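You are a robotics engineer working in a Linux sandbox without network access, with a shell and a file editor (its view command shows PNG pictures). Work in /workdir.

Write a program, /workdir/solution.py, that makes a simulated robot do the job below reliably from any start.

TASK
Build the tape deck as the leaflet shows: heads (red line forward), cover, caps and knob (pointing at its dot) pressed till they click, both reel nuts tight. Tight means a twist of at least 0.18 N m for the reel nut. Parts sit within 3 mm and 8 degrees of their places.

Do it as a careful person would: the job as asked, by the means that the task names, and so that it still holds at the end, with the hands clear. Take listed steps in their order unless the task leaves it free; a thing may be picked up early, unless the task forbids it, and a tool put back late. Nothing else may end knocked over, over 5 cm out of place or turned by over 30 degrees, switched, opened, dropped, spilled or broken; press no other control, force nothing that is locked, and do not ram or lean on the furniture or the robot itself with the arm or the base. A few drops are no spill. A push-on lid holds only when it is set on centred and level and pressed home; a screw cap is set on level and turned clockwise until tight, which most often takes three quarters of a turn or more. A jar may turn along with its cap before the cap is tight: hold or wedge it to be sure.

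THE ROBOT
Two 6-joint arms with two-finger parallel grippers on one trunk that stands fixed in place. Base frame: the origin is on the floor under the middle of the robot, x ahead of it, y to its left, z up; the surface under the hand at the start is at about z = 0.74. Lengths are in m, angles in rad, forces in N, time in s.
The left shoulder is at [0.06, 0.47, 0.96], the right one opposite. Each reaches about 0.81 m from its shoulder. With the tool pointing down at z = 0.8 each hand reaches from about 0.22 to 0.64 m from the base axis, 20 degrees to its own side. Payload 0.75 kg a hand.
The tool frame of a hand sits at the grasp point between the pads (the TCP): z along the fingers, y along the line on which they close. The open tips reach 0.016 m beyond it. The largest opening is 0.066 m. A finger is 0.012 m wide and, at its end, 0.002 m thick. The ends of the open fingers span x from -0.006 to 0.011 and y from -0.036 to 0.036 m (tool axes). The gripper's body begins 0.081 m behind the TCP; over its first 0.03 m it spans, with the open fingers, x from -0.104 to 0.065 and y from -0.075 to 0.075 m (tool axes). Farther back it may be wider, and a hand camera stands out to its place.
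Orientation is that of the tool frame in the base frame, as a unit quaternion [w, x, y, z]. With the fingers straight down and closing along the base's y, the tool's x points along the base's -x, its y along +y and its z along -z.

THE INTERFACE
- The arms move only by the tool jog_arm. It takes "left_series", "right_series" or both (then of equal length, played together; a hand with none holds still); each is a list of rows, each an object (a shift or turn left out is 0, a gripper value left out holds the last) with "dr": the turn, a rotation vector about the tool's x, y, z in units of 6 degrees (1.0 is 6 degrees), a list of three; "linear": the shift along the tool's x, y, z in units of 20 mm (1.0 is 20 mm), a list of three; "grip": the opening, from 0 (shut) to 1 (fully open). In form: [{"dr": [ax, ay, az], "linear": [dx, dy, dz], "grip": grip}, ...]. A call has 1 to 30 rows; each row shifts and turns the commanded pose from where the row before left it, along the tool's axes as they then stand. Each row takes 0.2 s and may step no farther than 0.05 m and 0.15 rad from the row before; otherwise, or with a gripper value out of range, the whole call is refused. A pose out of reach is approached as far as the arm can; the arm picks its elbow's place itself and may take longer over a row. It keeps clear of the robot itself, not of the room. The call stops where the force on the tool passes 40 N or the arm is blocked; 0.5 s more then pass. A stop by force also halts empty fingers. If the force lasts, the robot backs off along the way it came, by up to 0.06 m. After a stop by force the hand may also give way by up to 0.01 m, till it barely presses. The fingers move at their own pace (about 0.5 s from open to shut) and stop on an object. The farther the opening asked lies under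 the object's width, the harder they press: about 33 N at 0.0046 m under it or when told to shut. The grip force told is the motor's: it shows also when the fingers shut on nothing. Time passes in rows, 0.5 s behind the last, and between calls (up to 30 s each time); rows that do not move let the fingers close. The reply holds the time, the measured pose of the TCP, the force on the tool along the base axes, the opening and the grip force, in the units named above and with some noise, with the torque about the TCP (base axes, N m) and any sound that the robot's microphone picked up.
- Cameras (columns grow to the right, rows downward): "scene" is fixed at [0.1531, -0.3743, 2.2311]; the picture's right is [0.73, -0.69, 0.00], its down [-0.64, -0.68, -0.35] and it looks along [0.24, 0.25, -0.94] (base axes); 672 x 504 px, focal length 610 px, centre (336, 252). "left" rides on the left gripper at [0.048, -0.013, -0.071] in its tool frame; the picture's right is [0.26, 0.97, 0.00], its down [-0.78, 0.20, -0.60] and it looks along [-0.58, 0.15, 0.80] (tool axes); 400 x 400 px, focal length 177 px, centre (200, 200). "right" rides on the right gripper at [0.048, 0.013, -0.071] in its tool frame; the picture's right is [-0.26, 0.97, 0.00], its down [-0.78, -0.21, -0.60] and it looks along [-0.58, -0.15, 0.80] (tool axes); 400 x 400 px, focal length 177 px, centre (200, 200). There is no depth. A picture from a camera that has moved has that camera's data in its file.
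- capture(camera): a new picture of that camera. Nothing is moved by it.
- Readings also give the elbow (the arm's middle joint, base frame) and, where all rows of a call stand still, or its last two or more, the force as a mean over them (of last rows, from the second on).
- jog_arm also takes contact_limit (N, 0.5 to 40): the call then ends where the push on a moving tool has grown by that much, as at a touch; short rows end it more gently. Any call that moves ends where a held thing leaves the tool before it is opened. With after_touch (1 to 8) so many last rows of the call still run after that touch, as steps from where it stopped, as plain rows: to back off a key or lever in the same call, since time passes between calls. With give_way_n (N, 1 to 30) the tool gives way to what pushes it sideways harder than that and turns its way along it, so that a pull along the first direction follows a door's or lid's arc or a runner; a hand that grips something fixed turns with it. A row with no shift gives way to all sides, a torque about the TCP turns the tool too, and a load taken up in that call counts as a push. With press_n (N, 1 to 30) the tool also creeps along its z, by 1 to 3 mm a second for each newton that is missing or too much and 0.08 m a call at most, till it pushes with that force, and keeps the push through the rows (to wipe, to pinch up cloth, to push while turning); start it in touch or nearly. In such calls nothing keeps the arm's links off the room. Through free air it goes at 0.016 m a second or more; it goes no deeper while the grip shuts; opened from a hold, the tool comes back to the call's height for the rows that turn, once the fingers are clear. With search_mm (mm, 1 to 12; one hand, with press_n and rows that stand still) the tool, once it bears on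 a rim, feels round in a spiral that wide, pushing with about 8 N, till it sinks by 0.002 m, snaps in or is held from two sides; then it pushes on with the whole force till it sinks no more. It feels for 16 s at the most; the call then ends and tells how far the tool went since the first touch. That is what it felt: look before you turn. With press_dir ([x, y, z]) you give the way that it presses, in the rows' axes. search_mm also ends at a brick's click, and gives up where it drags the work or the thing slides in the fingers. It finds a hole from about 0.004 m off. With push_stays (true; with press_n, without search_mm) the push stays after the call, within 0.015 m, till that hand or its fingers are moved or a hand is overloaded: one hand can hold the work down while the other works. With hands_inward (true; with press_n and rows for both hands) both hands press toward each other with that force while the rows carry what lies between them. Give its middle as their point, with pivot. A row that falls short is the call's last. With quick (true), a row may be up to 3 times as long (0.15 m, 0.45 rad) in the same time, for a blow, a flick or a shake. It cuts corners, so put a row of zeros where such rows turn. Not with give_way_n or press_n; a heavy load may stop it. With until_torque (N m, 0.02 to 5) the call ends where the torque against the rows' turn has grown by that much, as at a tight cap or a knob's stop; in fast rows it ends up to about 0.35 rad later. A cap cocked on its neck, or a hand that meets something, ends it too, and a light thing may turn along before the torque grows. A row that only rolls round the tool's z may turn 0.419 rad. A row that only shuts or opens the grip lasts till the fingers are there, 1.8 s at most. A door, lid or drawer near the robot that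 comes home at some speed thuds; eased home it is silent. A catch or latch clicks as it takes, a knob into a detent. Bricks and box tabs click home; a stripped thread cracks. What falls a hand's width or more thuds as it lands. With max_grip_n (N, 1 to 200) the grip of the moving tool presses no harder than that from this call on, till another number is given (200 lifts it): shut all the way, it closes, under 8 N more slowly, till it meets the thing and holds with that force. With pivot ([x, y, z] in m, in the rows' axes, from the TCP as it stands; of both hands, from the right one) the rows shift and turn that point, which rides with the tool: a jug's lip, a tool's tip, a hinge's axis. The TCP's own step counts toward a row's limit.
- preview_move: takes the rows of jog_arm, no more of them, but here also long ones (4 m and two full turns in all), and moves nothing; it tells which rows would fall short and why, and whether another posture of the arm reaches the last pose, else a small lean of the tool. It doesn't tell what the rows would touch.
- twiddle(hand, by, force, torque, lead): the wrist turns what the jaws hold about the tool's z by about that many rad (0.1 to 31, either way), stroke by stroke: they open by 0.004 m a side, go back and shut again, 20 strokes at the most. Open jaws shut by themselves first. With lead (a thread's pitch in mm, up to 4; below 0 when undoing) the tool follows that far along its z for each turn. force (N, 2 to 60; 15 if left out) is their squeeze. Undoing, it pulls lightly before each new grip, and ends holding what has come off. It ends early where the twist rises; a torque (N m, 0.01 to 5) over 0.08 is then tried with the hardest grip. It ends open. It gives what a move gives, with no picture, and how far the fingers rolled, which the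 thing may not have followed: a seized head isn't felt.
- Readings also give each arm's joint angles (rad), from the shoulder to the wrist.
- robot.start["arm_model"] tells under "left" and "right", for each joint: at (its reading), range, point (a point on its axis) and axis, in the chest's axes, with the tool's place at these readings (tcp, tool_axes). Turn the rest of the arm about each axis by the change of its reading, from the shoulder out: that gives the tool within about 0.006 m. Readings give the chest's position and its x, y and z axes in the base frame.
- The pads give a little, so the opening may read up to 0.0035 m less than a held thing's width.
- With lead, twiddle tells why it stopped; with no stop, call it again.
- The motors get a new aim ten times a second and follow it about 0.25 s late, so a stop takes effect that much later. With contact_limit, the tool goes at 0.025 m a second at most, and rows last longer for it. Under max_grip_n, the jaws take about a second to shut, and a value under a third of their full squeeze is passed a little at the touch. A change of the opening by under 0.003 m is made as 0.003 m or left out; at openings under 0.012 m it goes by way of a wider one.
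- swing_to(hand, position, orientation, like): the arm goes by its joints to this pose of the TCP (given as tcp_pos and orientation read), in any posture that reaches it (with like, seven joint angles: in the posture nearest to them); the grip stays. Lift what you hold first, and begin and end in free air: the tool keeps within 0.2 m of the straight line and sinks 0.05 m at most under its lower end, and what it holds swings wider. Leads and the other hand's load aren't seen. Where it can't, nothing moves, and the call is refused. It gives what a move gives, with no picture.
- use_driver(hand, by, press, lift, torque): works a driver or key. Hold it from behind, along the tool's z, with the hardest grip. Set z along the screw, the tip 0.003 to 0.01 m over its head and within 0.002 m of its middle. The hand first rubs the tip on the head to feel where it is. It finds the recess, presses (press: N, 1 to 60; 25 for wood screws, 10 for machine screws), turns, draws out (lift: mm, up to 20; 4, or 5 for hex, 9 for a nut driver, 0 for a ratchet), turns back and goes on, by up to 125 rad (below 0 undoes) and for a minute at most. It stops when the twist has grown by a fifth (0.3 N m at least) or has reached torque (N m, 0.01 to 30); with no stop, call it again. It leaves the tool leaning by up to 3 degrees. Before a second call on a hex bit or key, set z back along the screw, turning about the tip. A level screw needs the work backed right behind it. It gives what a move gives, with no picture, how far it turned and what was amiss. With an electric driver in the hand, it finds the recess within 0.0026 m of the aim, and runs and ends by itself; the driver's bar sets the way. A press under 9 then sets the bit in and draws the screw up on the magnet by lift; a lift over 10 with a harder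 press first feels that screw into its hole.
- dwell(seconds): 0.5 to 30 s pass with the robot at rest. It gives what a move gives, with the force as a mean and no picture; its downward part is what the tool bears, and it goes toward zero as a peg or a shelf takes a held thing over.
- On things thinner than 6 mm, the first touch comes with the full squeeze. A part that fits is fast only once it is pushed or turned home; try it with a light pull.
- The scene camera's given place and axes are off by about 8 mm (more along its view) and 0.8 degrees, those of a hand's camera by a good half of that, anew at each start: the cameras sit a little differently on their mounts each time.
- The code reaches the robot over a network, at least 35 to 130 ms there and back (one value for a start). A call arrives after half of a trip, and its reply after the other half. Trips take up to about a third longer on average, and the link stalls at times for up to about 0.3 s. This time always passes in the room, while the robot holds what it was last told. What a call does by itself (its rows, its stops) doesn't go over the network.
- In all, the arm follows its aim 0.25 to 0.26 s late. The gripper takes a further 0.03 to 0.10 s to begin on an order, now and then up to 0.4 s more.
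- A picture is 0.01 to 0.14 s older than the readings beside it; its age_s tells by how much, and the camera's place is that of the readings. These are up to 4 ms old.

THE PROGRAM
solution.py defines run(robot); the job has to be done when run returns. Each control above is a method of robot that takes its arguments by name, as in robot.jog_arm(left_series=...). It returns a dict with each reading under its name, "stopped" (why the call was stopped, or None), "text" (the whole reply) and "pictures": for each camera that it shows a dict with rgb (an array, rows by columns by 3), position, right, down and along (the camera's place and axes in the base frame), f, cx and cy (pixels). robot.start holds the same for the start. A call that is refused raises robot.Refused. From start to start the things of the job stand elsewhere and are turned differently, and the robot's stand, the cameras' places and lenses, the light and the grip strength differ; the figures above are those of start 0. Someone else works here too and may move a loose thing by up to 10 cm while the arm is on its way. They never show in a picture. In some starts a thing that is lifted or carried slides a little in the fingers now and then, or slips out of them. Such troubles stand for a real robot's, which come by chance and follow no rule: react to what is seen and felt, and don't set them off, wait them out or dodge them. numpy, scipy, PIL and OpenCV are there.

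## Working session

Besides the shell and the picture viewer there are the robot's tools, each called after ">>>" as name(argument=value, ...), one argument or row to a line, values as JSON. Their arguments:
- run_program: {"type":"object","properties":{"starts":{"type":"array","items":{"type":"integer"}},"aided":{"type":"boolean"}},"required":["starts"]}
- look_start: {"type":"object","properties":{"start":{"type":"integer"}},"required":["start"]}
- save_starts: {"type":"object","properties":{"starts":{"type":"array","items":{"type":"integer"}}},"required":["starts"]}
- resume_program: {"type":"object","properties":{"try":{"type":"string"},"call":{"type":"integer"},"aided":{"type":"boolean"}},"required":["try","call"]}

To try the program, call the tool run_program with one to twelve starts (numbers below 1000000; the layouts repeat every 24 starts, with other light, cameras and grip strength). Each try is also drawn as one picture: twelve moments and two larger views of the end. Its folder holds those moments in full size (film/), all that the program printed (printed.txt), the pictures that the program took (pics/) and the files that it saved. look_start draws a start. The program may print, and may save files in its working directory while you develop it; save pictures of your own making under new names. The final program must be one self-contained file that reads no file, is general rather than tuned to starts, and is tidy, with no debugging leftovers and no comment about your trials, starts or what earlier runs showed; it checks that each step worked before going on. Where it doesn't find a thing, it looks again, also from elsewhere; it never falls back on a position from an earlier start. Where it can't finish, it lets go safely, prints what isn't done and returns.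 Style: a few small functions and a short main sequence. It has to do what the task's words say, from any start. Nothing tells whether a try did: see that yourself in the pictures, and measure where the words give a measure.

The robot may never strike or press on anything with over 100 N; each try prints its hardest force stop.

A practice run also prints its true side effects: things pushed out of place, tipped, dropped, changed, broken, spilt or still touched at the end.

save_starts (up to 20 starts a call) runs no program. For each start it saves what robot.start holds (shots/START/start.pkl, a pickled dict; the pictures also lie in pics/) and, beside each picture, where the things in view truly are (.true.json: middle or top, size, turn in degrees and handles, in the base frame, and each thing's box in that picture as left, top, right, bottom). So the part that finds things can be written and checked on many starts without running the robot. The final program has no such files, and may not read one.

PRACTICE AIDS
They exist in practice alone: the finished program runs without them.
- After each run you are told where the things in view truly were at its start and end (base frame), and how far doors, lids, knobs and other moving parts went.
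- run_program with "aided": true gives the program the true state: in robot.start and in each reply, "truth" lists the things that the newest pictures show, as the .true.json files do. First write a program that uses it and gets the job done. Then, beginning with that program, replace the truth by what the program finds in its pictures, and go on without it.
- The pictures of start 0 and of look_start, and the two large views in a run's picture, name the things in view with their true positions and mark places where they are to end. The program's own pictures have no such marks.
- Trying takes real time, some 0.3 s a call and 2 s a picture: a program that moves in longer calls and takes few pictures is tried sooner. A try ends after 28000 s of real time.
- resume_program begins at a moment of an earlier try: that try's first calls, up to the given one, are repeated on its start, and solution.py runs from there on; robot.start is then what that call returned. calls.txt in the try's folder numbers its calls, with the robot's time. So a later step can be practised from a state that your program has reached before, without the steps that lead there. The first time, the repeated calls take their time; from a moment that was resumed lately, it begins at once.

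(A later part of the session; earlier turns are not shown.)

```bash
cd /workdir && wc -l src/*.py && cat src/j_job.py
```

```text
   128 src/a_base.py
    89 src/b_room.py
   228 src/c_arm.py
   160 src/d_calib.py
   137 src/e_kinds.py
   173 src/f_vision.py
   248 src/g_scene.py
   321 src/h_plan.py
    35 src/i_steps.py
   623 src/j_job.py
  2142 total


# ---------------------------------------------------------------- keeping track of the parts

SURVEY = [(.15, .1, .33), (-.19, .06, .28), (-.14, .28, .27), (-.12, .48, .27), (.02, .38, .27), (.16, .46, .27), (.14, .26, .27)]


def slanted(azimuth, slope=.8):
    return np.array([slope * np.cos(azimuth), slope * np.sin(azimuth), -1])


class Bench:
    """The two arms and all that is known about the things before them."""

    def __init__(self, robot):
        """The pose self.home is where the deck stood at first; self.slid tells whether the hands have moved it."""
        self.parts, self.mirages, self.heard, self.home, self.slid = [], [], [], np.eye(4), False
        self.arms = Arm(robot, 'left', self.heard), Arm(robot, 'right', self.heard)

    def room(self, without=None, more=()):
        return room_of([p for p in self.parts if p is not without], more, TABLE_EDGE + self.home[0, 3])

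    def other(self, arm):
        return self.arms[arm is self.arms[0]]

    def use(self, arm, room):
        """Opens this arm's hand and gets the other arm out of its way."""
        self.other(arm).park(room)
        arm.grip(OPEN)

    def nearest_arm(self, spot):
        return min(self.arms, key=lambda arm: norm(arm.cal[:3] - spot))

    def look(self, views, room, arm=None):
        """Pictures for those of the views (target, distance, direction) that an arm can get."""
        pictures = []
        for target, distance, direction in views:
            looker = arm or self.nearest_arm(target)
            self.use(looker, room)
            try:
                looker.travel(looker.aim_camera(target, distance, room, direction), room)
                pictures.append(looker.snap())
            except Trouble as trouble:
                print(f'One view is left out: {trouble}.')
        if not pictures:
            raise Trouble('no view of that place')
        return pictures

    def survey(self):
        """Calibrates both arms at the deck and finds the things around it."""
        (left, right), room = self.arms, Room(DECK + UNSEEN)
        of_deck, of_table = [], []
        for arm in (right, left):
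            self.use(arm, room)
            of_deck += learn_arm(arm, room)
            if arm is right:
                left.guess_deck(right.shoulder - right.cal[:3])
            of_table += self.look([(np.array([x, -y * arm.side, TABLE]), far, -EZ) for x, y, far in SURVEY], room, arm)
        self.parts.append(find_leaflet(of_deck + of_table))
        of_deck.clear()
        take_stock(of_table, self.parts)
        for kind in missing(self.parts, LARGE):
            self.seek(kind)

    def follow_deck(self):
        """Moves the frame along with the deck; returns whether that had been shifted."""
        picture, = self.look([(np.zeros(3), .36, -EZ)], self.room())
        arm, before = picture.arm, picture.arm.cal
        for jump in (np.zeros(3), spot_deck(picture)):
            arm.cal = before - np.r_[jump, np.zeros(15)]
            doubt = np.diag(np.r_[.03, .03, 1e-6, 1e-6, 1e-6, .1, [1e-6] * 12] ** 2)
            fit = calibrate(arm, [picture], (arm.cal, doubt), (20, 16, 12, 8, 5, 3, 3))
            change, arm.cal = twist(arm.cal[:6]) @ inv(twist(before[:6])), before
            say('deck', '%.2f' % fit, untwist(change) * 1e3)
            if fit > .6:
                break
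        if fit < .6 or abs(place(change, PLATE_CORNERS) - PLATE_CORNERS).max() < 1.8 * MM:
            return False
        for arm in self.arms:
            arm.cal = np.r_[untwist(change @ twist(arm.cal[:6])), arm.cal[6:]]
        for part in (p for p in self.parts if p.middle[2] < 0 or not over_deck(p.middle)):
            part.pose = change @ part.pose
        self.home = change @ self.home
        say('home', untwist(self.home) * 1e3)
        return True

    def close_views(self, spot, size, sides):
        """Views of a spot from so many sides, as seen from the nearest arm; None is from above."""
        arm = self.nearest_arm(spot)
        outward = np.arctan2(*(spot - arm.cal[:3])[1::-1])
        return [(spot, .14 + .3 * size, -EZ if side is None else slanted(outward + side * arm.side)) for side in sides]

    def inspect(self, suspect):
        """Looks at a part from close by, puts the records right, and returns what truly lies there, if anything."""
        sides = (.9, -.9, 2.6, None) if suspect.kind.endswith(('head', 'cover')) else (.9, -.9, None)
        pictures = self.look(self.close_views(suspect.middle, suspect.shape.scale, sides), self.room())
        self.parts = [p for p in self.parts if p is not suspect]
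        part = identify(suspect.kind, pictures, suspect.middle, self.parts)
        say('inspected', suspect.kind, suspect.middle * 1e3, '->', part.kind, part.middle * 1e3, 'up', part.pose[2, :3], 'score %.2f' % part.score)
        note(inspected=part.kind, pose=part.pose, score=part.score, views=[p.n for p in pictures])
        if part.score < SURE * (.75 if part.kind == 'spacer' else 1) or any(p.fitted and p.kind == part.kind and p.overlaps(part) for p in self.parts):
            return None
        part.checked = True
        self.keep(part)
        return part

    def keep(self, part):
        for new in [part, part.stand()] if part.on_stand() else [part]:
            self.parts = [p for p in self.parts if p.fitted or not p.overlaps(new)] + [new]

    def forget(self, part):
        self.parts = [p for p in self.parts if p is not part]
        self.mirages.append(part)

    def search_views(self, near):
        """Ever wider sets of views for seeking a part."""
        if near is not None:
            yield [(near, .24, direction) for direction in (slanted(1.2, .5), slanted(-1.2, .5), -EZ)]
        yield [(np.r_[reel.middle[:2], TABLE] - .045 * slanted(a, 1) * [1, 1, 0], .2, slanted(a, 1.2))
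               for reel in self.parts if reel.on_stand() for a in (-1.8, -.6, .6, 1.8)] or [(np.zeros(3), .25, -EZ)]
        for azimuth in (.8, -.8, 2.4):
            yield [(np.array([x, side * y, TABLE]), .85 * far, slanted(side * azimuth, .5))
                   for side in (1, -1) for x, y, far in SURVEY + [(0, .05, .3), (.05, .6, .3)]]

    def seek(self, kind, near=None):
        """Looks again from other places and sides till no part of that kind is missing."""
        mirages = list(self.mirages)
        for effort, views in enumerate(self.search_views(near)):
            if not missing(self.parts, [kind]):
                return
            known = [p for p in self.parts if effort < 3 or p.checked or p.kind not in SMALL]
            suspects = Overview(self.look(views, self.room()), known, True).sightings(kind, all_ways(kind))
            say('seek', kind, len(views), *['%s %.2f' % (np.int32(s.middle * 1e3), s.score) for s in suspects[:6]])
            for suspect in [s for s in suspects if not any(s.overlaps(m) for m in mirages)][:4]:
                if missing(self.parts, [kind]) and not self.inspect(suspect):
                    mirages.append(suspect)

    def find(self, kind, near):
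        """A loose part of that kind, the one nearest to a point, as it lies now."""
        for _ in range(4):
            loose = [p for p in self.parts if p.kind == kind and not p.fitted]
            suspect = min(loose, key=lambda p: norm(p.middle - near), default=None)
            part = suspect and self.inspect(suspect)
            if part and part.kind == kind:
                return part
            self.seek(kind, suspect and suspect.middle)
        raise Failure(f'no {kind} is to be found within reach')

    def examine(self, part, step):
        """Whether the part is at a step's place; if so, its record tells how it sits there."""
        shape, spot = part.shape, step.goal[:3, 3]
        if norm(part.middle[:2] - spot[:2]) > .02:
            return False
        starts = shift(z=np.linspace(-8 * MM * (step.kind == 'reel nut'), step.slide, 12)) @ step.goal
        if step.kind in REELS:
            starts = np.concatenate(starts[:, None] @ YAWS[:12])
        yaw = .15 if len(alike(step.kind, step.goal)) < len(YAWS) else 0
        for _ in range(2):
            pictures = self.look(self.close_views(spot, shape.scale, (.9, -.9)), self.room())
            pose, score = search(shape, pictures, starts, [MM, MM, 2 * MM, 0, 0, yaw])
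            pose, aside = orient(step.kind, pose, pictures), norm(pose[:2, 3] - spot[:2])
            say('examined', step.kind, untwist(inv(step.goal) @ pose) * np.repeat([1e3, 1 / DEG], 3), 'score %.2f' % score)
            note(examined=step.kind, pose=pose, score=score, views=[p.n for p in pictures])
            if (score > LIKELY and aside < 2 * MM) or not self.follow_deck():
                break
        there = score > LIKELY / 2 and aside < 4 * MM
        if there:
            part.pose = pose
        return there


# ---------------------------------------------------------------- handling one part

def approach(move, hull):
    """Brings the open fingers from hovering to either side of the part, unless they come down on something."""
    arm = move.arm
    arm.grip(move.opening)
    tip = place(move.tool(), [TIP_MIDDLE, 0, TIP])
    clear = move.tool(move.way * (((place(move.pose, hull) - tip) @ move.way).max() + 3 * MM))
    arm.line(clear)
    arm.settle(clear)
    for _ in range(3):
        if (arm.tool() - move.tool())[:3, 3] @ move.way > 1.5 * MM and arm.force @ move.way < 10:
            arm.line(move.tool(), step=.005)
    say('at grasp, miss in tool', untwist(inv(move.tool()) @ arm.tool()) * 1e3)


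def withdraw(move):
    move.arm.grip(move.opening)
    move.arm.line(frame(p=HOVER * move.way) @ move.arm.tool())


def gauge(part, move, trust=False):
    """Corrects the grasp by a picture of the part in the fingers; returns whether the part sat otherwise."""
    def cost(poses):
        return surprise(poses, expected, spread[:3] / 2, .08)
    picture, expected, spread = move.arm.snap().from_hand(), inv(move.grasp), np.array([3 * MM, .3 * MM, 3 * MM, 0, .15, 0])
    swung = frame(turn(EY, np.arange(20, 341, 20) * DEG)[:, :3, :3] @ expected[:3, :3], expected[:3, 3])
    seen, score = max((search(part.shape, [picture], starts, spread, 1000, cost=cost) for starts in (expected[None], swung)),
                      key=lambda found: found[1] - cost(found[0][None])[0])
    seen = orient(part.kind, seen, [picture]) if part.kind == 'knob' else seen
    slid = norm(seen[:3, 3] - expected[:3, 3]) > 3.5 * MM or angle_between(seen[:3, :3].T, expected[:3, :3].T).max() > 7 * DEG
    say('gauge %.2f' % score, 'was %.2f' % agreement(part.shape, expected[None], picture, 2)[0], 'shift', (seen - expected)[:3, 3] * 1e3, 'turn', untwist(seen @ inv(expected))[3:] / DEG, 'SLID' * int(slid), 'w %.1f' % (move.arm.width * 1e3))
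    note(gauge=part.kind, inside=expected, seen=seen, score=score)
    if slid or trust:
        move.grasp = inv(seen)
    elif part.kind == 'knob':
        move.grasp = inv(frame(seen[:3, :3], expected[:3, 3]))
    move.arm.load = place(inv(move.grasp), part.shape.hull)
    return slid


def pick(bench, part, move):
    """Grasps and lifts the part; the move's grasp then tells how it is held."""
    arm, room = move.arm, bench.room()
    bench.use(arm, room)
    arm.travel(arm.nearest(move.tool(HOVER * move.way), move.q), room)
    spin = 0 if len(alike(part.kind, part.pose)) == len(YAWS) and abs(part.pose[2, 2]) > .99 else .03
    pose, score = search(part.shape, [arm.snap()], move.pose[None], [2 * MM, 2 * MM, 0, 0, 0, spin])
    say('hover', part.kind, 'score %.2f' % score, 'moved', (pose - move.pose)[:3, 3] * 1e3)
    if score < min(LIKELY, .6 * part.score):
        raise Trouble('it is no longer where it was')
    part.pose = move.pose = pose
    approach(move, part.shape.hull)
    if part.kind == 'full reel' and not move.at_rim:
        arm.press(4, 4)
    arm.grip(0)
    say('gripped', '%.1f of %.1f' % (arm.width * 1e3, move.width * 1e3), 'miss in tool', untwist(inv(move.tool()) @ arm.tool()) * 1e3)
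    inside, width = inv(move.grasp), move.width
    inside[[0, 2], 3] = place(inv(arm.tool()), part.middle)[[0, 2]]
    if move.at_rim:
        holds = rim_holds()
        inside, width = inv(holds.frames[np.argmax(holds.frames[:, 2, 1] * move.grasp[2, 1])]), holds.widths[0]
    if not width - 5.5 * MM < arm.width < move.width + 4 * MM:
        withdraw(move)
        raise Trouble('the fingers did not close on it properly')
    move.grasp, move.width = inv(inside), width
    arm.opening, arm.load = width, place(inside, part.shape.hull)


def height_over(move):
    """How far the held part is above the move's place."""
    return (move.arm.tool() @ inv(move.grasp) - move.pose)[2, 3]


def line_up(part, move, height, aside=np.zeros(3)):
    """Holds the part steady at that height over the move's place."""
    goal = move.tool(height * EZ + aside)
    move.arm.line(goal)
    ok = move.arm.settle(goal, point=place(inv(move.tool()), move.pose[:3, 3] - EZ * part.shape.size[2] / 2))
    say('lined up', ok, (move.arm.tool() @ inv(move.grasp) - move.pose)[:3, 3] * 1e3)


def set_down(part, move):
    line_up(part, move, 4 * MM)
    move.arm.line(move.tool(-1.5 * MM * EZ), step=.005)
    say('set down', (move.arm.tool() @ inv(move.grasp) - move.pose)[:3, 3] * 1e3)
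    part.pose = move.pose
    withdraw(move)


def leave(part, move, step):
    part.pose = step.goal
    withdraw(move)


def insert(part, move, step):
    """Feels the part into its place, pushes it home and lets go."""
    arm, release = move.arm, move.pose[2, 3] - step.goal[2, 3]
    move.pose[2, 3] = step.goal[2, 3]
    for reach in (4, 7, 10):
        line_up(part, move, step.slide + 5 * MM)
        arm.press(10 if step.clicks else 4, search_mm=reach)
        say('searched', arm.clicked, (arm.tool() @ inv(move.grasp) - move.pose)[:3, 3] * 1e3, arm.reply['stopped'] and 'sank')
        if not arm.clicked and height_over(move) < step.slide - 3 * MM:
            if step.clicks:
                arm.bear_down(28)
            elif height_over(move) > release + 2 * MM:
                arm.press(4, 12)
            say('pressed', arm.clicked, (arm.tool() @ inv(move.grasp) - move.pose)[:3, 3] * 1e3, arm.reply[arm.name + '_force'])
        if arm.clicked or height_over(move) < max(step.slide - 4 * MM, 4.5 * MM):
            return leave(part, move, step)
        arm.rise(.02)
        gauge(part, move, trust=True)
    raise Trouble('it does not go in')


PECKS = np.r_[[[0, 0, 0]], circle(1.5, 5), circle(3, 8)] * MM


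def thread_on(nut, move, step):
    """Sets the nut on the spindle's end, at and round the middle, till it stays there under a light pull."""
    arm, move.pose[2, 3] = move.arm, step.goal[2, 3]
    for aside in PECKS:
        line_up(nut, move, 7 * MM, aside)
        arm.press(5, 6)
< truncated lines 309-314 >
...nut, move, step)
    raise Trouble('it does not take the thread')


def watch(bench, reel, move):
    """Where the other arm sees the lower mouth of the held reel's bore."""
    holder, watcher = move.arm, bench.other(move.arm)
    expected, room = holder.tool() @ inv(move.grasp), bench.room(reel, holder.outlines())
    outward, pictures = np.arctan2(*(expected[:3, 3] - watcher.cal[:3])[1::-1]), []
    watcher.grip(OPEN)
    for side in (1, -1):
        watcher.travel(watcher.aim_camera(expected[:3, 3], .2, room, slanted(outward + side, .5)), room)
        pictures.append(watcher.snap())
    pose, score = search(reel.shape, pictures, expected @ YAWS[:12], [4 * MM, 4 * MM, 4 * MM, .1, .1, .1], 3000, 14)
    say('watched %.2f' % score, 'off expected', (pose - expected)[:3, 3] * 1e3, 'off goal', (pose - move.pose)[:3, 3] * 1e3, 'up', pose[:3, 2])
    note(watched=reel.kind, pose=pose, score=score, views=[p.n for p in pictures])
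    if score < LIKELY:
        raise Trouble('it is not to be seen in the fingers')
    return place(pose, -6 * MM * EZ)


def slip_on(bench, reel, move, step):
    """Lowers the reel on to its spindle while the other arm watches, for it gives way too easily to be felt in."""
    arm, release = move.arm, move.pose[2, 3] - step.goal[2, 3]
    move.pose[2, 3], move.opening = step.goal[2, 3], move.width + 2 * SPACE[1]
    for attempt in range(6):
        line_up(reel, move, step.slide + 9 * MM)
        inside = inv(move.grasp)
        inside[:3, 3] = place(inv(arm.tool()), watch(bench, reel, move)) + 6 * MM * inside[:3, 2]
        move.grasp = inv(inside)
        line_up(reel, move, step.slide + 3 * MM)
        arm.line(move.tool((step.slide - 3 * MM) * EZ), step=2 * MM)
        swirl = np.r_[circle(1 + .5 * attempt, 8), circle(2 + .5 * attempt, 8), [[0, 0, 0], [0, 0, -4]]] * MM
        arm.follow([arm.nearest(move.tool(offset + (step.slide - 3 * MM) * EZ)) for offset in swirl])
        mouth = watch(bench, reel, move) + 6 * MM * EZ - step.goal[:3, 3]
        if norm(mouth[:2]) < 2.5 * MM and mouth[2] < step.slide - 2.5 * MM:
            bench.other(arm).park(bench.room(reel, arm.outlines()))
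            arm.line(move.tool(release * EZ), step=3 * MM)
            reel.pose = step.goal
            return withdraw(move)
    raise Trouble('it does not go on')


def deliver(bench, part, plan, move, step, finish=True):
    """Carries the held part to its goal or to a stop on the way."""
    arm = move.arm
    for _ in range(3):
        move, final = plan.next_move(move, finish)
        say('next', final, move.pose[:3, 3] * 1e3, 'up', move.pose[2, :3], 'tool z', move.tool()[:3, 2], 'cost %.1f' % move.cost)
        arm.travel(arm.nearest(move.tool(HOVER * EZ), move.q), plan.room)
        if move.at_rim or not gauge(part, move):
            break
    if move.at_rim:
        slip_on(bench, part, move, step)
    elif not final:
        set_down(part, move)
    elif part.kind == 'reel nut':
        thread_on(part, move, step)
    else:
        insert(part, move, step)


def let_go(arm, room):
    """Lowers what the hand still holds till it is borne and leaves it there; backs a low hand out of harm's way."""
    with suppress(Trouble):
        if arm.load is not None:
            arm.rise(-max(room.clearance(arm.tool(), arm.opening, arm.load), 0), contact_limit=10)
    with suppress(Trouble):
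        arm.grip(max(arm.opening, arm.width + 2 * SPACE[1]))
    for retreat in (arm.tool() @ shift(z=-HOVER), shift(z=HOVER) @ arm.tool()):
        with suppress(Trouble):
            if room.clearance(arm.tool(), arm.opening) < .015:
                arm.line(retreat)


def touch(bench, move):
    """Sets the shut fingertips down as the move has them."""
    arm, room, clear = move.arm, bench.room(), move.tool(3 * MM * move.way)
    bench.use(arm, room)
    arm.travel(arm.nearest(move.tool(HOVER * move.way), move.q), room)
    arm.grip(0)
    arm.line(clear)
    arm.settle(clear, 1.5 * MM)
    arm.press(3, 5)


def drag(bench, part, plan):
    """Draws a part that cannot be grasped into the open, bit by bit, while the shut fingertips stay on its top."""
    move, offset = best_drag(plan)
    say('drag', move.arm.name, 'tool z', move.tool()[:3, 2], 'x', move.tool()[:3, 0], 'at', (move.pose[:3, 3] - part.middle) * 1e3, 'by', offset * 1e3, 'cost %.1f' % move.cost)
    touch(bench, move)
    arm, start, way, gone = move.arm, move.arm.tool(), unit(offset), np.zeros(3)
    for _ in range(12):
        ahead = frame(p=way * min(gone @ way + .028, norm(offset) + .012)) @ start
        arm.line(ahead, step=.004, press_n=5, press_dir=(-start[2, :3]).tolist())
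        gone = place(arm.tool(), TIP * EZ) - place(start, TIP * EZ)
        say('dragged', gone * 1e3, arm.reply[arm.name + '_force'], arm.reply[arm.name + '_ft_torque'])
        if gone @ way > norm(offset) - 5 * MM or gone[2] < -5 * MM:
            break
    arm.ease_off()
    arm.line(frame(p=HOVER * move.way) @ arm.tool())
    part.pose = shift(*gone[:2]) @ part.pose
    bench.follow_deck()


def haul(moves, distance):
    """Both hands draw what they hold that far along x, no harder than it takes, and bear some of its weight."""
    way, gone, risen = np.sign(distance) * EX, [0., 0.], 0.
    slope = unit(way + .55 * EZ)
    forces = np.array([16 * slope] * 2)
    while gone[-1] < abs(distance) - 3 * MM and risen < .012 and (len(gone) < 20 or gone[-1] > gone[-12] + MM):
        for move, force in zip(moves, forces):
            felt, stretch = move.arm.pull(move.tool(gone[-1] * way), force)
            more = min(3 - (gone[-1] - gone[-2]) / MM, 32 - norm(felt), 400 * (.077 - stretch))
            force += .5 * (felt + norm(felt) * slope) + more * slope
            say('hauled', move.arm.name, '%.0f N %.0f mm' % (norm(force), stretch * 1e3), (move.arm.tool() - move.tool())[:3, 3] * 1e3, felt, move.arm.lag * 1e3)
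        shifts = np.array([(move.arm.tool() - move.tool())[:3, 3] for move in moves])
        gone, risen = gone + [shifts.mean(0) @ way], shifts[:, 2].max()
    for move in moves:
        move.arm.pull(move.arm.tool(), np.zeros(3))


def slide_deck(bench, distance):
    """Slides the heavy deck that far back or forward, with one hand at each spindle; returns whether it has moved."""
    room, bench.slid = bench.room(more=[block((-140, 140), (-6, 6), 400)]), True
    moves = [pulling_move(arm, spindle, room) for arm, spindle in zip(bench.arms, SPINDLES)]
    for arm in bench.arms:
        bench.use(arm, bench.room())
    for move in moves:
        say('pull with', move.arm.name, 'tool z', move.tool()[:3, 2], 'y', move.tool()[:3, 1], 'cost %.1f' % move.cost)
        move.arm.travel(move.arm.nearest(move.tool(HOVER * EZ), move.q), room)
        approach(move, SHAPES['spindle'].hull)
        move.arm.grip(0)
        if move.arm.width < 4 * MM:
            raise Trouble('the fingers have missed a spindle')
    try:
        haul(moves, distance)
    except Trouble:
        for arm in bench.arms:
            arm.lag = SAG
    for move in moves:
        withdraw(move)
    return bench.follow_deck()


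def uncover(bench, part, reel, step):
    """Takes off the reel that a part has fallen under, puts both aside, and fits the reel again."""
    reel.fitted, refit = False, next(s for s in STEPS if s.kind == reel.kind)
    try:
        for thing, its_step in ((reel, refit), (part, step)):
            carry(bench, bench.find(thing.kind, thing.middle), its_step, 0, finish=False)
    except Trouble as trouble:
        recover(bench, part.kind, trouble)
    do_step(bench, refit)


def make_room(bench, part, plan, step):
    """Frees a part that cannot be grasped: a reel over it or the deck close before it is moved, any other is drawn out."""
    over = [p for p in bench.parts if p.kind in REELS and p.fitted and p.covers(part.middle + .012 * EZ, .005)]
    in_line = [p for p in bench.parts if abs(p.middle[1]) < PLATE[1] + .03 and p.middle[2] < 0]
    leeway = -PLATE[0] - bench.room().edge - .01 - max([.01] + [p.shape.size[0] for p in in_line if p.middle[0] < 0])
    behind, spindles_free = part in in_line and part.middle[0] > PLATE[0], step.goal[0, 3] < 0
    if over:
        uncover(bench, part, over[0], step)
    elif not (behind and spindles_free and leeway > .01 and slide_deck(bench, -min(leeway, .03))):
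        drag(bench, part, plan)


def carry(bench, part, step, whim, finish=True):
    """Takes the part one grasp further towards its goal, or only puts it aside."""
    plan = Plan(bench.arms, part, step, bench.room(part), whim)
    move = plan.first_move()
    arm = move.arm
    bench.heard.clear()
    if np.isinf(move.cost):
        return make_room(bench, part, plan, step)
    say('move', arm.name, 'tool z', move.tool()[:3, 2], 'x', move.tool()[:3, 0], 'way', move.way, 'cost %.1f' % move.cost)
    pick(bench, part, move)
    try:
        arm.line(frame(p=HOVER * (EZ if move.at_rim else move.way)) @ arm.tool())
        if not move.at_rim:
            gauge(part, move)
        deliver(bench, part, plan, move, step, finish)
    except Trouble:
        if arm.load is not None and not move.at_rim:
            with suppress(Trouble):
                arm.rise(.02)
                deliver(bench, part, plan, move, step, finish=False)
        spot = place(arm.tool() @ inv(move.grasp), [0, 0, 0])
        part.pose = shift(*spot[:2], floors(part.kind, spot, [])[-1]) @ rests(part.kind)[0]
        raise


def push_home(bench, part, step, whim):
    """Presses with the shut fingers on the part's top, beside the post if one stands out of it."""
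    moves = touch_moves(bench.arms, part, bench.room(part), whim, [0 * EZ] if step.clicks else circle(.38 * part.shape.size[0], 8))
    move = min(moves, key=lambda move: move.cost + whim * RANDOM.random())
    touch(bench, move)
    move.arm.bear_down(30 if step.clicks else 8)
    say('pushed home', move.arm.clicked, (move.arm.tool() - move.tool())[:3, 3] * 1e3, move.arm.reply[move.arm.name + '_force'])
    move.arm.rise(HOVER)


def take_hold(bench, part, move):
    """Brings the open fingers to either side of a part that is to be turned."""
    bench.use(move.arm, bench.room())
    move.arm.travel(move.arm.nearest(move.tool(HOVER * EZ), move.q), bench.room())
    approach(move, part.shape.hull)


def point_knob(bench, knob, step):
    """Turns the seated knob towards its dot."""
    angle = np.clip(untwist(step.goal @ inv(knob.pose))[5], -.5, .5)
    poses = knob.pose @ turn(EZ, np.linspace(0, angle, 8))
    move = turning_move(bench.arms, poses, bench.room(knob))
    take_hold(bench, knob, move)
    move.arm.grip(0)
    move.arm.follow([move.arm.nearest(pose @ move.grasp) for pose in poses[1:]])
    say('pointed', angle / DEG)
    withdraw(move)


def tighten(bench, nut):
    """Turns the nut clockwise, stroke by stroke; returns whether it has resisted twice running."""
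    move, sweep = screw_stroke(bench.arms, shift(*nut.middle[:2], NUT_TIGHT + 6 * MM), bench.room(nut))
    arm, resisted = move.arm, 0
    move.opening += 6 * MM
    say('stroke', arm.name, 'sweep %.0f' % (sweep / DEG), 'tool z', move.tool()[:3, 2], 'cost %.1f' % move.cost)
    take_hold(bench, nut, move)
    path = [move.q]
    for angle in np.arange(4 * DEG, sweep, 4 * DEG):
        path.append(arm.nearest(move.pose @ turn(EZ, -angle) @ move.grasp, path[-1]))
    for _ in range(int(45 / sweep)):
        arm.grip(0)
        if arm.width < nut.shape.size[0] - 6 * MM:
            break
        start = arm.tool()
        stopped = arm.follow(path[1:], until_torque=.3)['stopped']
        say('turned', untwist(arm.tool() @ inv(start))[3:] / DEG, 'tip', place(arm.tool(), [TIP_MIDDLE, 0, TIP]) * 1e3, 'w %.1f' % (arm.width * 1e3), arm.reply[arm.name + '_force'], arm.reply[arm.name + '_ft_torque'], stopped)
        arm.grip(move.opening)
        resisted = resisted + 1 if stopped else 0
        if resisted == 2:
            break
        arm.follow(path[np.argmin(abs(np.array(path) - arm.q).sum(1)):0:-2] + path[:1])
        if norm(arm.tool()[:3, 3] - move.tool()[:3, 3]) > 2.5 * MM:
            arm.line(move.tool())
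    withdraw(move)
    return resisted == 2


# ---------------------------------------------------------------- the job

def recover(bench, thing, trouble):
    print(f'Trouble with the {thing}: {trouble}.')
    say('TROUBLE', trouble)
    for arm in bench.arms:
        let_go(arm, bench.room())
    with suppress(Trouble):
        bench.follow_deck()


def put_back(bench):
    """Slides the deck back if it has been drawn forward."""
    for _ in range(5):
        try:
            if bench.slid and bench.home[0, 3] > .018:
                slide_deck(bench, min(bench.home[0, 3] - .008, .04))
        except Trouble as trouble:
            recover(bench, 'deck', trouble)
    bench.slid = False


def do_step(bench, step):
    """Brings a part to the step's place, in as many grasps as it takes, and makes it sit right down, click or hold tight."""
    part, setbacks, pushes, tight = None, [], 0, step.kind != 'reel nut'
    for _ in range(30):
        try:
            if not (part and bench.examine(part, step)):
                part, pushes = bench.find(step.kind, part.middle if part else step.goal[:3, 3]), 0
                carry(bench, part, step, len(setbacks))
            elif (bench.arms[0].clicked if step.clicks else tight) and part.middle[2] < step.home + (2 + .5 * pushes) * MM:
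                if step.kind != 'knob' or step.askew(part.pose) < 4 * DEG:
                    part.fitted = part.checked = True
                    return put_back(bench)
                point_knob(bench, part, step)
            elif pushes < step.pushes(part.pose):
                pushes += 1
                if step.kind == 'reel nut':
                    tight = tighten(bench, part)
                else:
                    push_home(bench, part, step, pushes - 1)
            elif step.kind == 'reel nut' or bench.arms[0].clicked:
                break
            else:
                pushes = 0
                carry(bench, part, step, len(setbacks) + 1)
        except Trouble as trouble:
            recover(bench, step.kind, trouble)
            setbacks.append(type(trouble))
            if setbacks[-3:] == [Unreachable] * 3 and not pushes:
                bench.forget(part)
                part = None
    raise Failure(f'the {step.kind} does not go home')


def run(robot):
    bench, steps = Bench(robot), list(STEPS)
    try:
        bench.survey()
        while steps:
            do_step(bench, steps[0])
            print(f'The {steps.pop(0).kind} is fitted.')
    except (Failure, Trouble, robot.Refused) as trouble:
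        print(f'Stopped: {trouble}. Not fitted: {", ".join(step.kind for step in steps)}.')
    for arm in bench.arms:
        with suppress(Trouble, robot.Refused):
            let_go(arm, bench.room())
    with suppress(robot.Refused):
        put_back(bench)
    for arm in bench.arms:
        with suppress(Trouble, robot.Refused):
            arm.park(bench.room())
```

```bash
cd /workdir && diff src_v11/j_job.py src/j_job.py; ls; cat build.sh; cat dev/cfg.py dev/exp8.py dev/hooks.py
```

```text
59a60
>         of_deck.clear()
138c139
<         """A loose part of that kind, the one nearest to a point, as it lies now; None if none is to be found."""
---
>         """A loose part of that kind, the one nearest to a point, as it lies now."""
146c147
<         return None
---
>         raise Failure(f'no {kind} is to be found within reach')
174c175
<     """Brings the open fingers from hovering to either side of the part."""
---
>     """Brings the open fingers from hovering to either side of the part, unless they come down on something."""
182,184c183,184
<         arm.line(move.tool(), step=.005)
<         if (arm.tool() - move.tool())[:3, 3] @ move.way < 1.5 * MM:
<             break
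---
>         if (arm.tool() - move.tool())[:3, 3] @ move.way > 1.5 * MM and arm.force @ move.way < 10:
>             arm.line(move.tool(), step=.005)
201c201
<     seen = seen if part.kind == 'cover' else orient(part.kind, seen, [picture])
---
>     seen = orient(part.kind, seen, [picture]) if part.kind == 'knob' else seen
292,294c292,294
<     """Sets the nut on the spindle's end, first well off centre, then round the middle till it sinks lower or is held fast."""
<     arm, move.pose[2, 3], heights = move.arm, step.goal[2, 3], []
<     for aside in np.r_[[7 * MM * unit(move.tool()[:3, 1] * [1, 1, 0])], PECKS]:
---
>     """Sets the nut on the spindle's end, at and round the middle, till it stays there under a light pull."""
>     arm, move.pose[2, 3] = move.arm, step.goal[2, 3]
>     for aside in PECKS:
297c297
<         heights.append(height_over(move))
---
>         height = height_over(move)
299c299,301
<         if heights[-1] < max(heights) - 1.3 * MM or arm.rise(9 * MM, contact_limit=10)['stopped']:
---
>         arm.rise(12 * MM, contact_limit=10)
>         say('pulled', '%.1f' % ((height_over(move) - height) * 1e3), arm.reply[arm.name + '_force'], arm.reply['stopped'] and 'stopped')
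>         if height_over(move) < height + 2.5 * MM:
444a447,457
> def uncover(bench, part, reel, step):
>     """Takes off the reel that a part has fallen under, puts both aside, and fits the reel again."""
>     reel.fitted, refit = False, next(s for s in STEPS if s.kind == reel.kind)
>     try:
>         for thing, its_step in ((reel, refit), (part, step)):
>             carry(bench, bench.find(thing.kind, thing.middle), its_step, 0, finish=False)
>     except Trouble as trouble:
>         recover(bench, part.kind, trouble)
>     do_step(bench, refit)
> 
> 
446c459,460
<     """Frees a part that cannot be grasped: the deck is drawn away from one close behind it, any other is drawn out."""
---
>     """Frees a part that cannot be grasped: a reel over it or the deck close before it is moved, any other is drawn out."""
>     over = [p for p in bench.parts if p.kind in REELS and p.fitted and p.covers(part.middle + .012 * EZ, .005)]
450c464,466
<     if not (behind and spindles_free and leeway > .01 and slide_deck(bench, -min(leeway, .03))):
---
>     if over:
>         uncover(bench, part, over[0], step)
>     elif not (behind and spindles_free and leeway > .01 and slide_deck(bench, -min(leeway, .03))):
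454,455c470,471
< def carry(bench, part, step, whim):
<     """Takes the part one grasp further towards its goal."""
---
> def carry(bench, part, step, whim, finish=True):
>     """Takes the part one grasp further towards its goal, or only puts it aside."""
468c484
<         deliver(bench, part, plan, move, step)
---
>         deliver(bench, part, plan, move, step, finish)
561c577
<     for _ in range(20):
---
>     for _ in range(30):
565,566d580
<                 if not part:
<                     raise Failure(f'no {step.kind} is to be found within reach')
573c587
<             elif pushes < 4 and step.askew(part.pose) < 6 * DEG:
---
>             elif pushes < step.pushes(part.pose):
__pycache__
build.sh
dev
pics
runs
shots
solution.py
src
src_v10
src_v11
src_v12
src_v6
src_v7
src_v8
src_v9
start0
#!/bin/sh
# build.sh [dev files...] : solution.py from src/, with optional dev files appended
cd /workdir; cat src/*.py "$@" > solution.py; python3 -m py_compile solution.py && wc -l solution.py
RESUME, INSPECT, ONLY, CACHE, LIMIT, GO_ON = None, False, None, False, 1100, True
def inspect_all(bench):
    say('missing', missing(bench.parts))
    for kind in missing(bench.parts):
        bench.seek(kind)
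    for p in sorted([p for p in bench.parts if p.kind not in FIXTURES and not p.checked], key=lambda p: p.middle[1]):
        if p in bench.parts:
            try:
                q = bench.inspect(p)
                if not q or q.kind != p.kind: say('LOST', p.kind); bench.seek(p.kind, p.middle)
            except Trouble as e: say('TROUBLE', e)
    say('missing', missing(bench.parts))
    save(bench, 'inspected.pkl')
def run(robot):
    try:
        first = 0
        if RESUME:
            folder = glob.glob('/workdir/runs/' + RESUME[0])[0]
            fake = Proxy(robot); fake.start = pickle.load(open('/workdir/shots/%d/start.pkl' % (int(folder.split('start')[-1]) % 24), 'rb'))
            bench = Bench(fake); D = pickle.load(open(folder + '/after%d.pkl' % RESUME[1], 'rb')); load(bench, D, True); _state['n'] = RESUME[2] if len(RESUME) > 2 else D['n']; first = RESUME[1] + 1
            for a in bench.arms: a.read(robot.start); a.opening = min(OPEN, a.width); a.load = None
            _state['clock'] = robot.start['clock']
        else:
            bench = begin(robot)
            if INSPECT: _state['limit'] = 1500; inspect_all(bench)
        only = ONLY.get(_state.get('start')) if isinstance(ONLY, dict) else ONLY
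        for i, step in list(enumerate(STEPS))[first:]:
            if only and i not in only: continue
            say('=====', i, step.kind); _state['limit'] = _state['clock'] + (LIMIT + 400 if i > 17 else LIMIT)
            try:
                do_step(bench, step)
            except (Failure, TimeoutError) as e:
                say('FAILED', e); _print('FAILED', i, e); _state['limit'] = _state['clock'] + 60
                for arm in bench.arms: let_go(arm, bench.room())
                if not GO_ON: break
            save(bench, 'after%d.pkl' % i)
        _state['limit'] = _state['clock'] + 60
        for arm in bench.arms: arm.park(bench.room())
        say('END')
    except Exception as e:
        say(traceback.format_exc()); _print('CRASH', repr(e))


# ==== development hooks
import pickle, time, sys, glob, os, traceback
np.set_printoptions(precision=2, suppress=True, linewidth=220)
_log = open('dev.txt', 'w'); _calls = open('jog.txt', 'w'); _meta = open('meta.pkl', 'wb'); _state = dict(n=0, clock=0, truth=None)
def say(*a): print('%4d %5.0f' % (_state['n'], _state['clock']), *a, file=_log, flush=True)
def note(**k): pickle.dump(dict(k, n=_state['n']), _meta); _meta.flush()
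class Proxy:
    def __init__(self, robot): self.robot, self.start, self.Refused = robot, robot.start, robot.Refused
    def __getattr__(self, name):
        def call(**k):
            if _state['clock'] > _state.get('limit', 1e9): raise TimeoutError('dev time limit')
            r = getattr(self.robot, name)(**k); _state['n'] += 1; _state['clock'] = r.get('clock', _state['clock']); _state['truth'] = r.get('truth'); return r
        return call
_snap = Arm.snap
def _snap2(self):
    p = _snap(self); p.n = _state['n']
    note(pic=True, arm=self.name, q=p.q, width=p.width, f=p.focal, cal=self.cal, mount=self.nominal_mount, white=getattr(self, 'white', None), by=sys._getframe(1).f_code.co_name + '<' + sys._getframe(2).f_code.co_name, truth=_state['truth'])
    return p
Arm.snap = _snap2
_jog = Arm.jog
def _jog2(self, rows, **o):
    try: r = _jog(self, rows, **o)
    except Trouble: _logjog(self, self.reply, rows, o); raise
    _logjog(self, r, rows, o); return r
def _logjog(self, r, rows, o):
    o = {k: v for k, v in o.items() if k not in ('press_dir', 'pivot')}
    print(_state['n'], r['clock'], self.name[0], sys._getframe(2).f_code.co_name, len(rows), o or '', r['stopped'] or '', 'q', np.round(self.q * 1e3).astype(int), 'tip', place(self.tool(), [TIP_MIDDLE, 0, TIP]) * 1e3, 'w %.1f' % (self.width * 1e3), 'F', r[self.name + '_force'], 'T', r[self.name + '_ft_torque'], 'G', r[self.name + '_grip_force'],
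          '|', ' / '.join(l for l in r['text'].split('\n') if not l.startswith(('left_', 'right_', 'chest', 'clock'))), file=_calls, flush=True)
Arm.jog = _jog2
def _signature(rgb): return cv2.resize(np.float32(rgb), (32, 24), interpolation=cv2.INTER_AREA)
def save(job, name):
    pickle.dump(dict(sig=_state.get('sig'), n=_state['n'], arms=[{k: v for k, v in a.__dict__.items() if k in ('cal', 'doubt', 'nominal_mount', 'white', 'lag', 'opening', 'load', 'q', 'width')} for a in job.arms],
                     parts=[{k: v for k, v in p.__dict__.items() if k != 'shape'} for p in job.parts]), open(name, 'wb'))
def load(job, D, moving=False):
    for a, d in zip(job.arms, D['arms']): a.__dict__.update({k: v for k, v in d.items() if moving or k in ('cal', 'doubt', 'nominal_mount', 'white')})
    job.parts = []
    for d in D['parts']: p = Part(d['kind'], d['pose'], d['score']); p.__dict__.update(d); job.parts.append(p)
def begin(robot):
    """A job after its survey, from an earlier run of this start if there is one."""
    sig = _signature(robot.start['pictures']['scene']['rgb']); job = Bench(Proxy(robot))
    for f in sorted(glob.glob('/workdir/runs/*/inspected.pkl'))[::-1] * CACHE + sorted(glob.glob('/workdir/runs/*/stock.pkl'))[::-1] * CACHE:
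        g = os.path.dirname(f) + '/pics/000_scene.png'
        if os.path.exists(g) and abs(_signature(cv2.imread(g)[..., ::-1]) - sig).mean() < .7:
            D = pickle.load(open(f, 'rb'))
            load(job, D); say('loaded', f); _state['start'] = int(f.split('start')[-1].split('/')[0])
            for a in job.arms: a.park(job.room())
            return job
    job.survey(); save(job, 'stock.pkl'); return job
_print = print
def print(*a, **k):
    if 'file' in k: _print(*a, **k)
    else: say('PRINT', *a)
```

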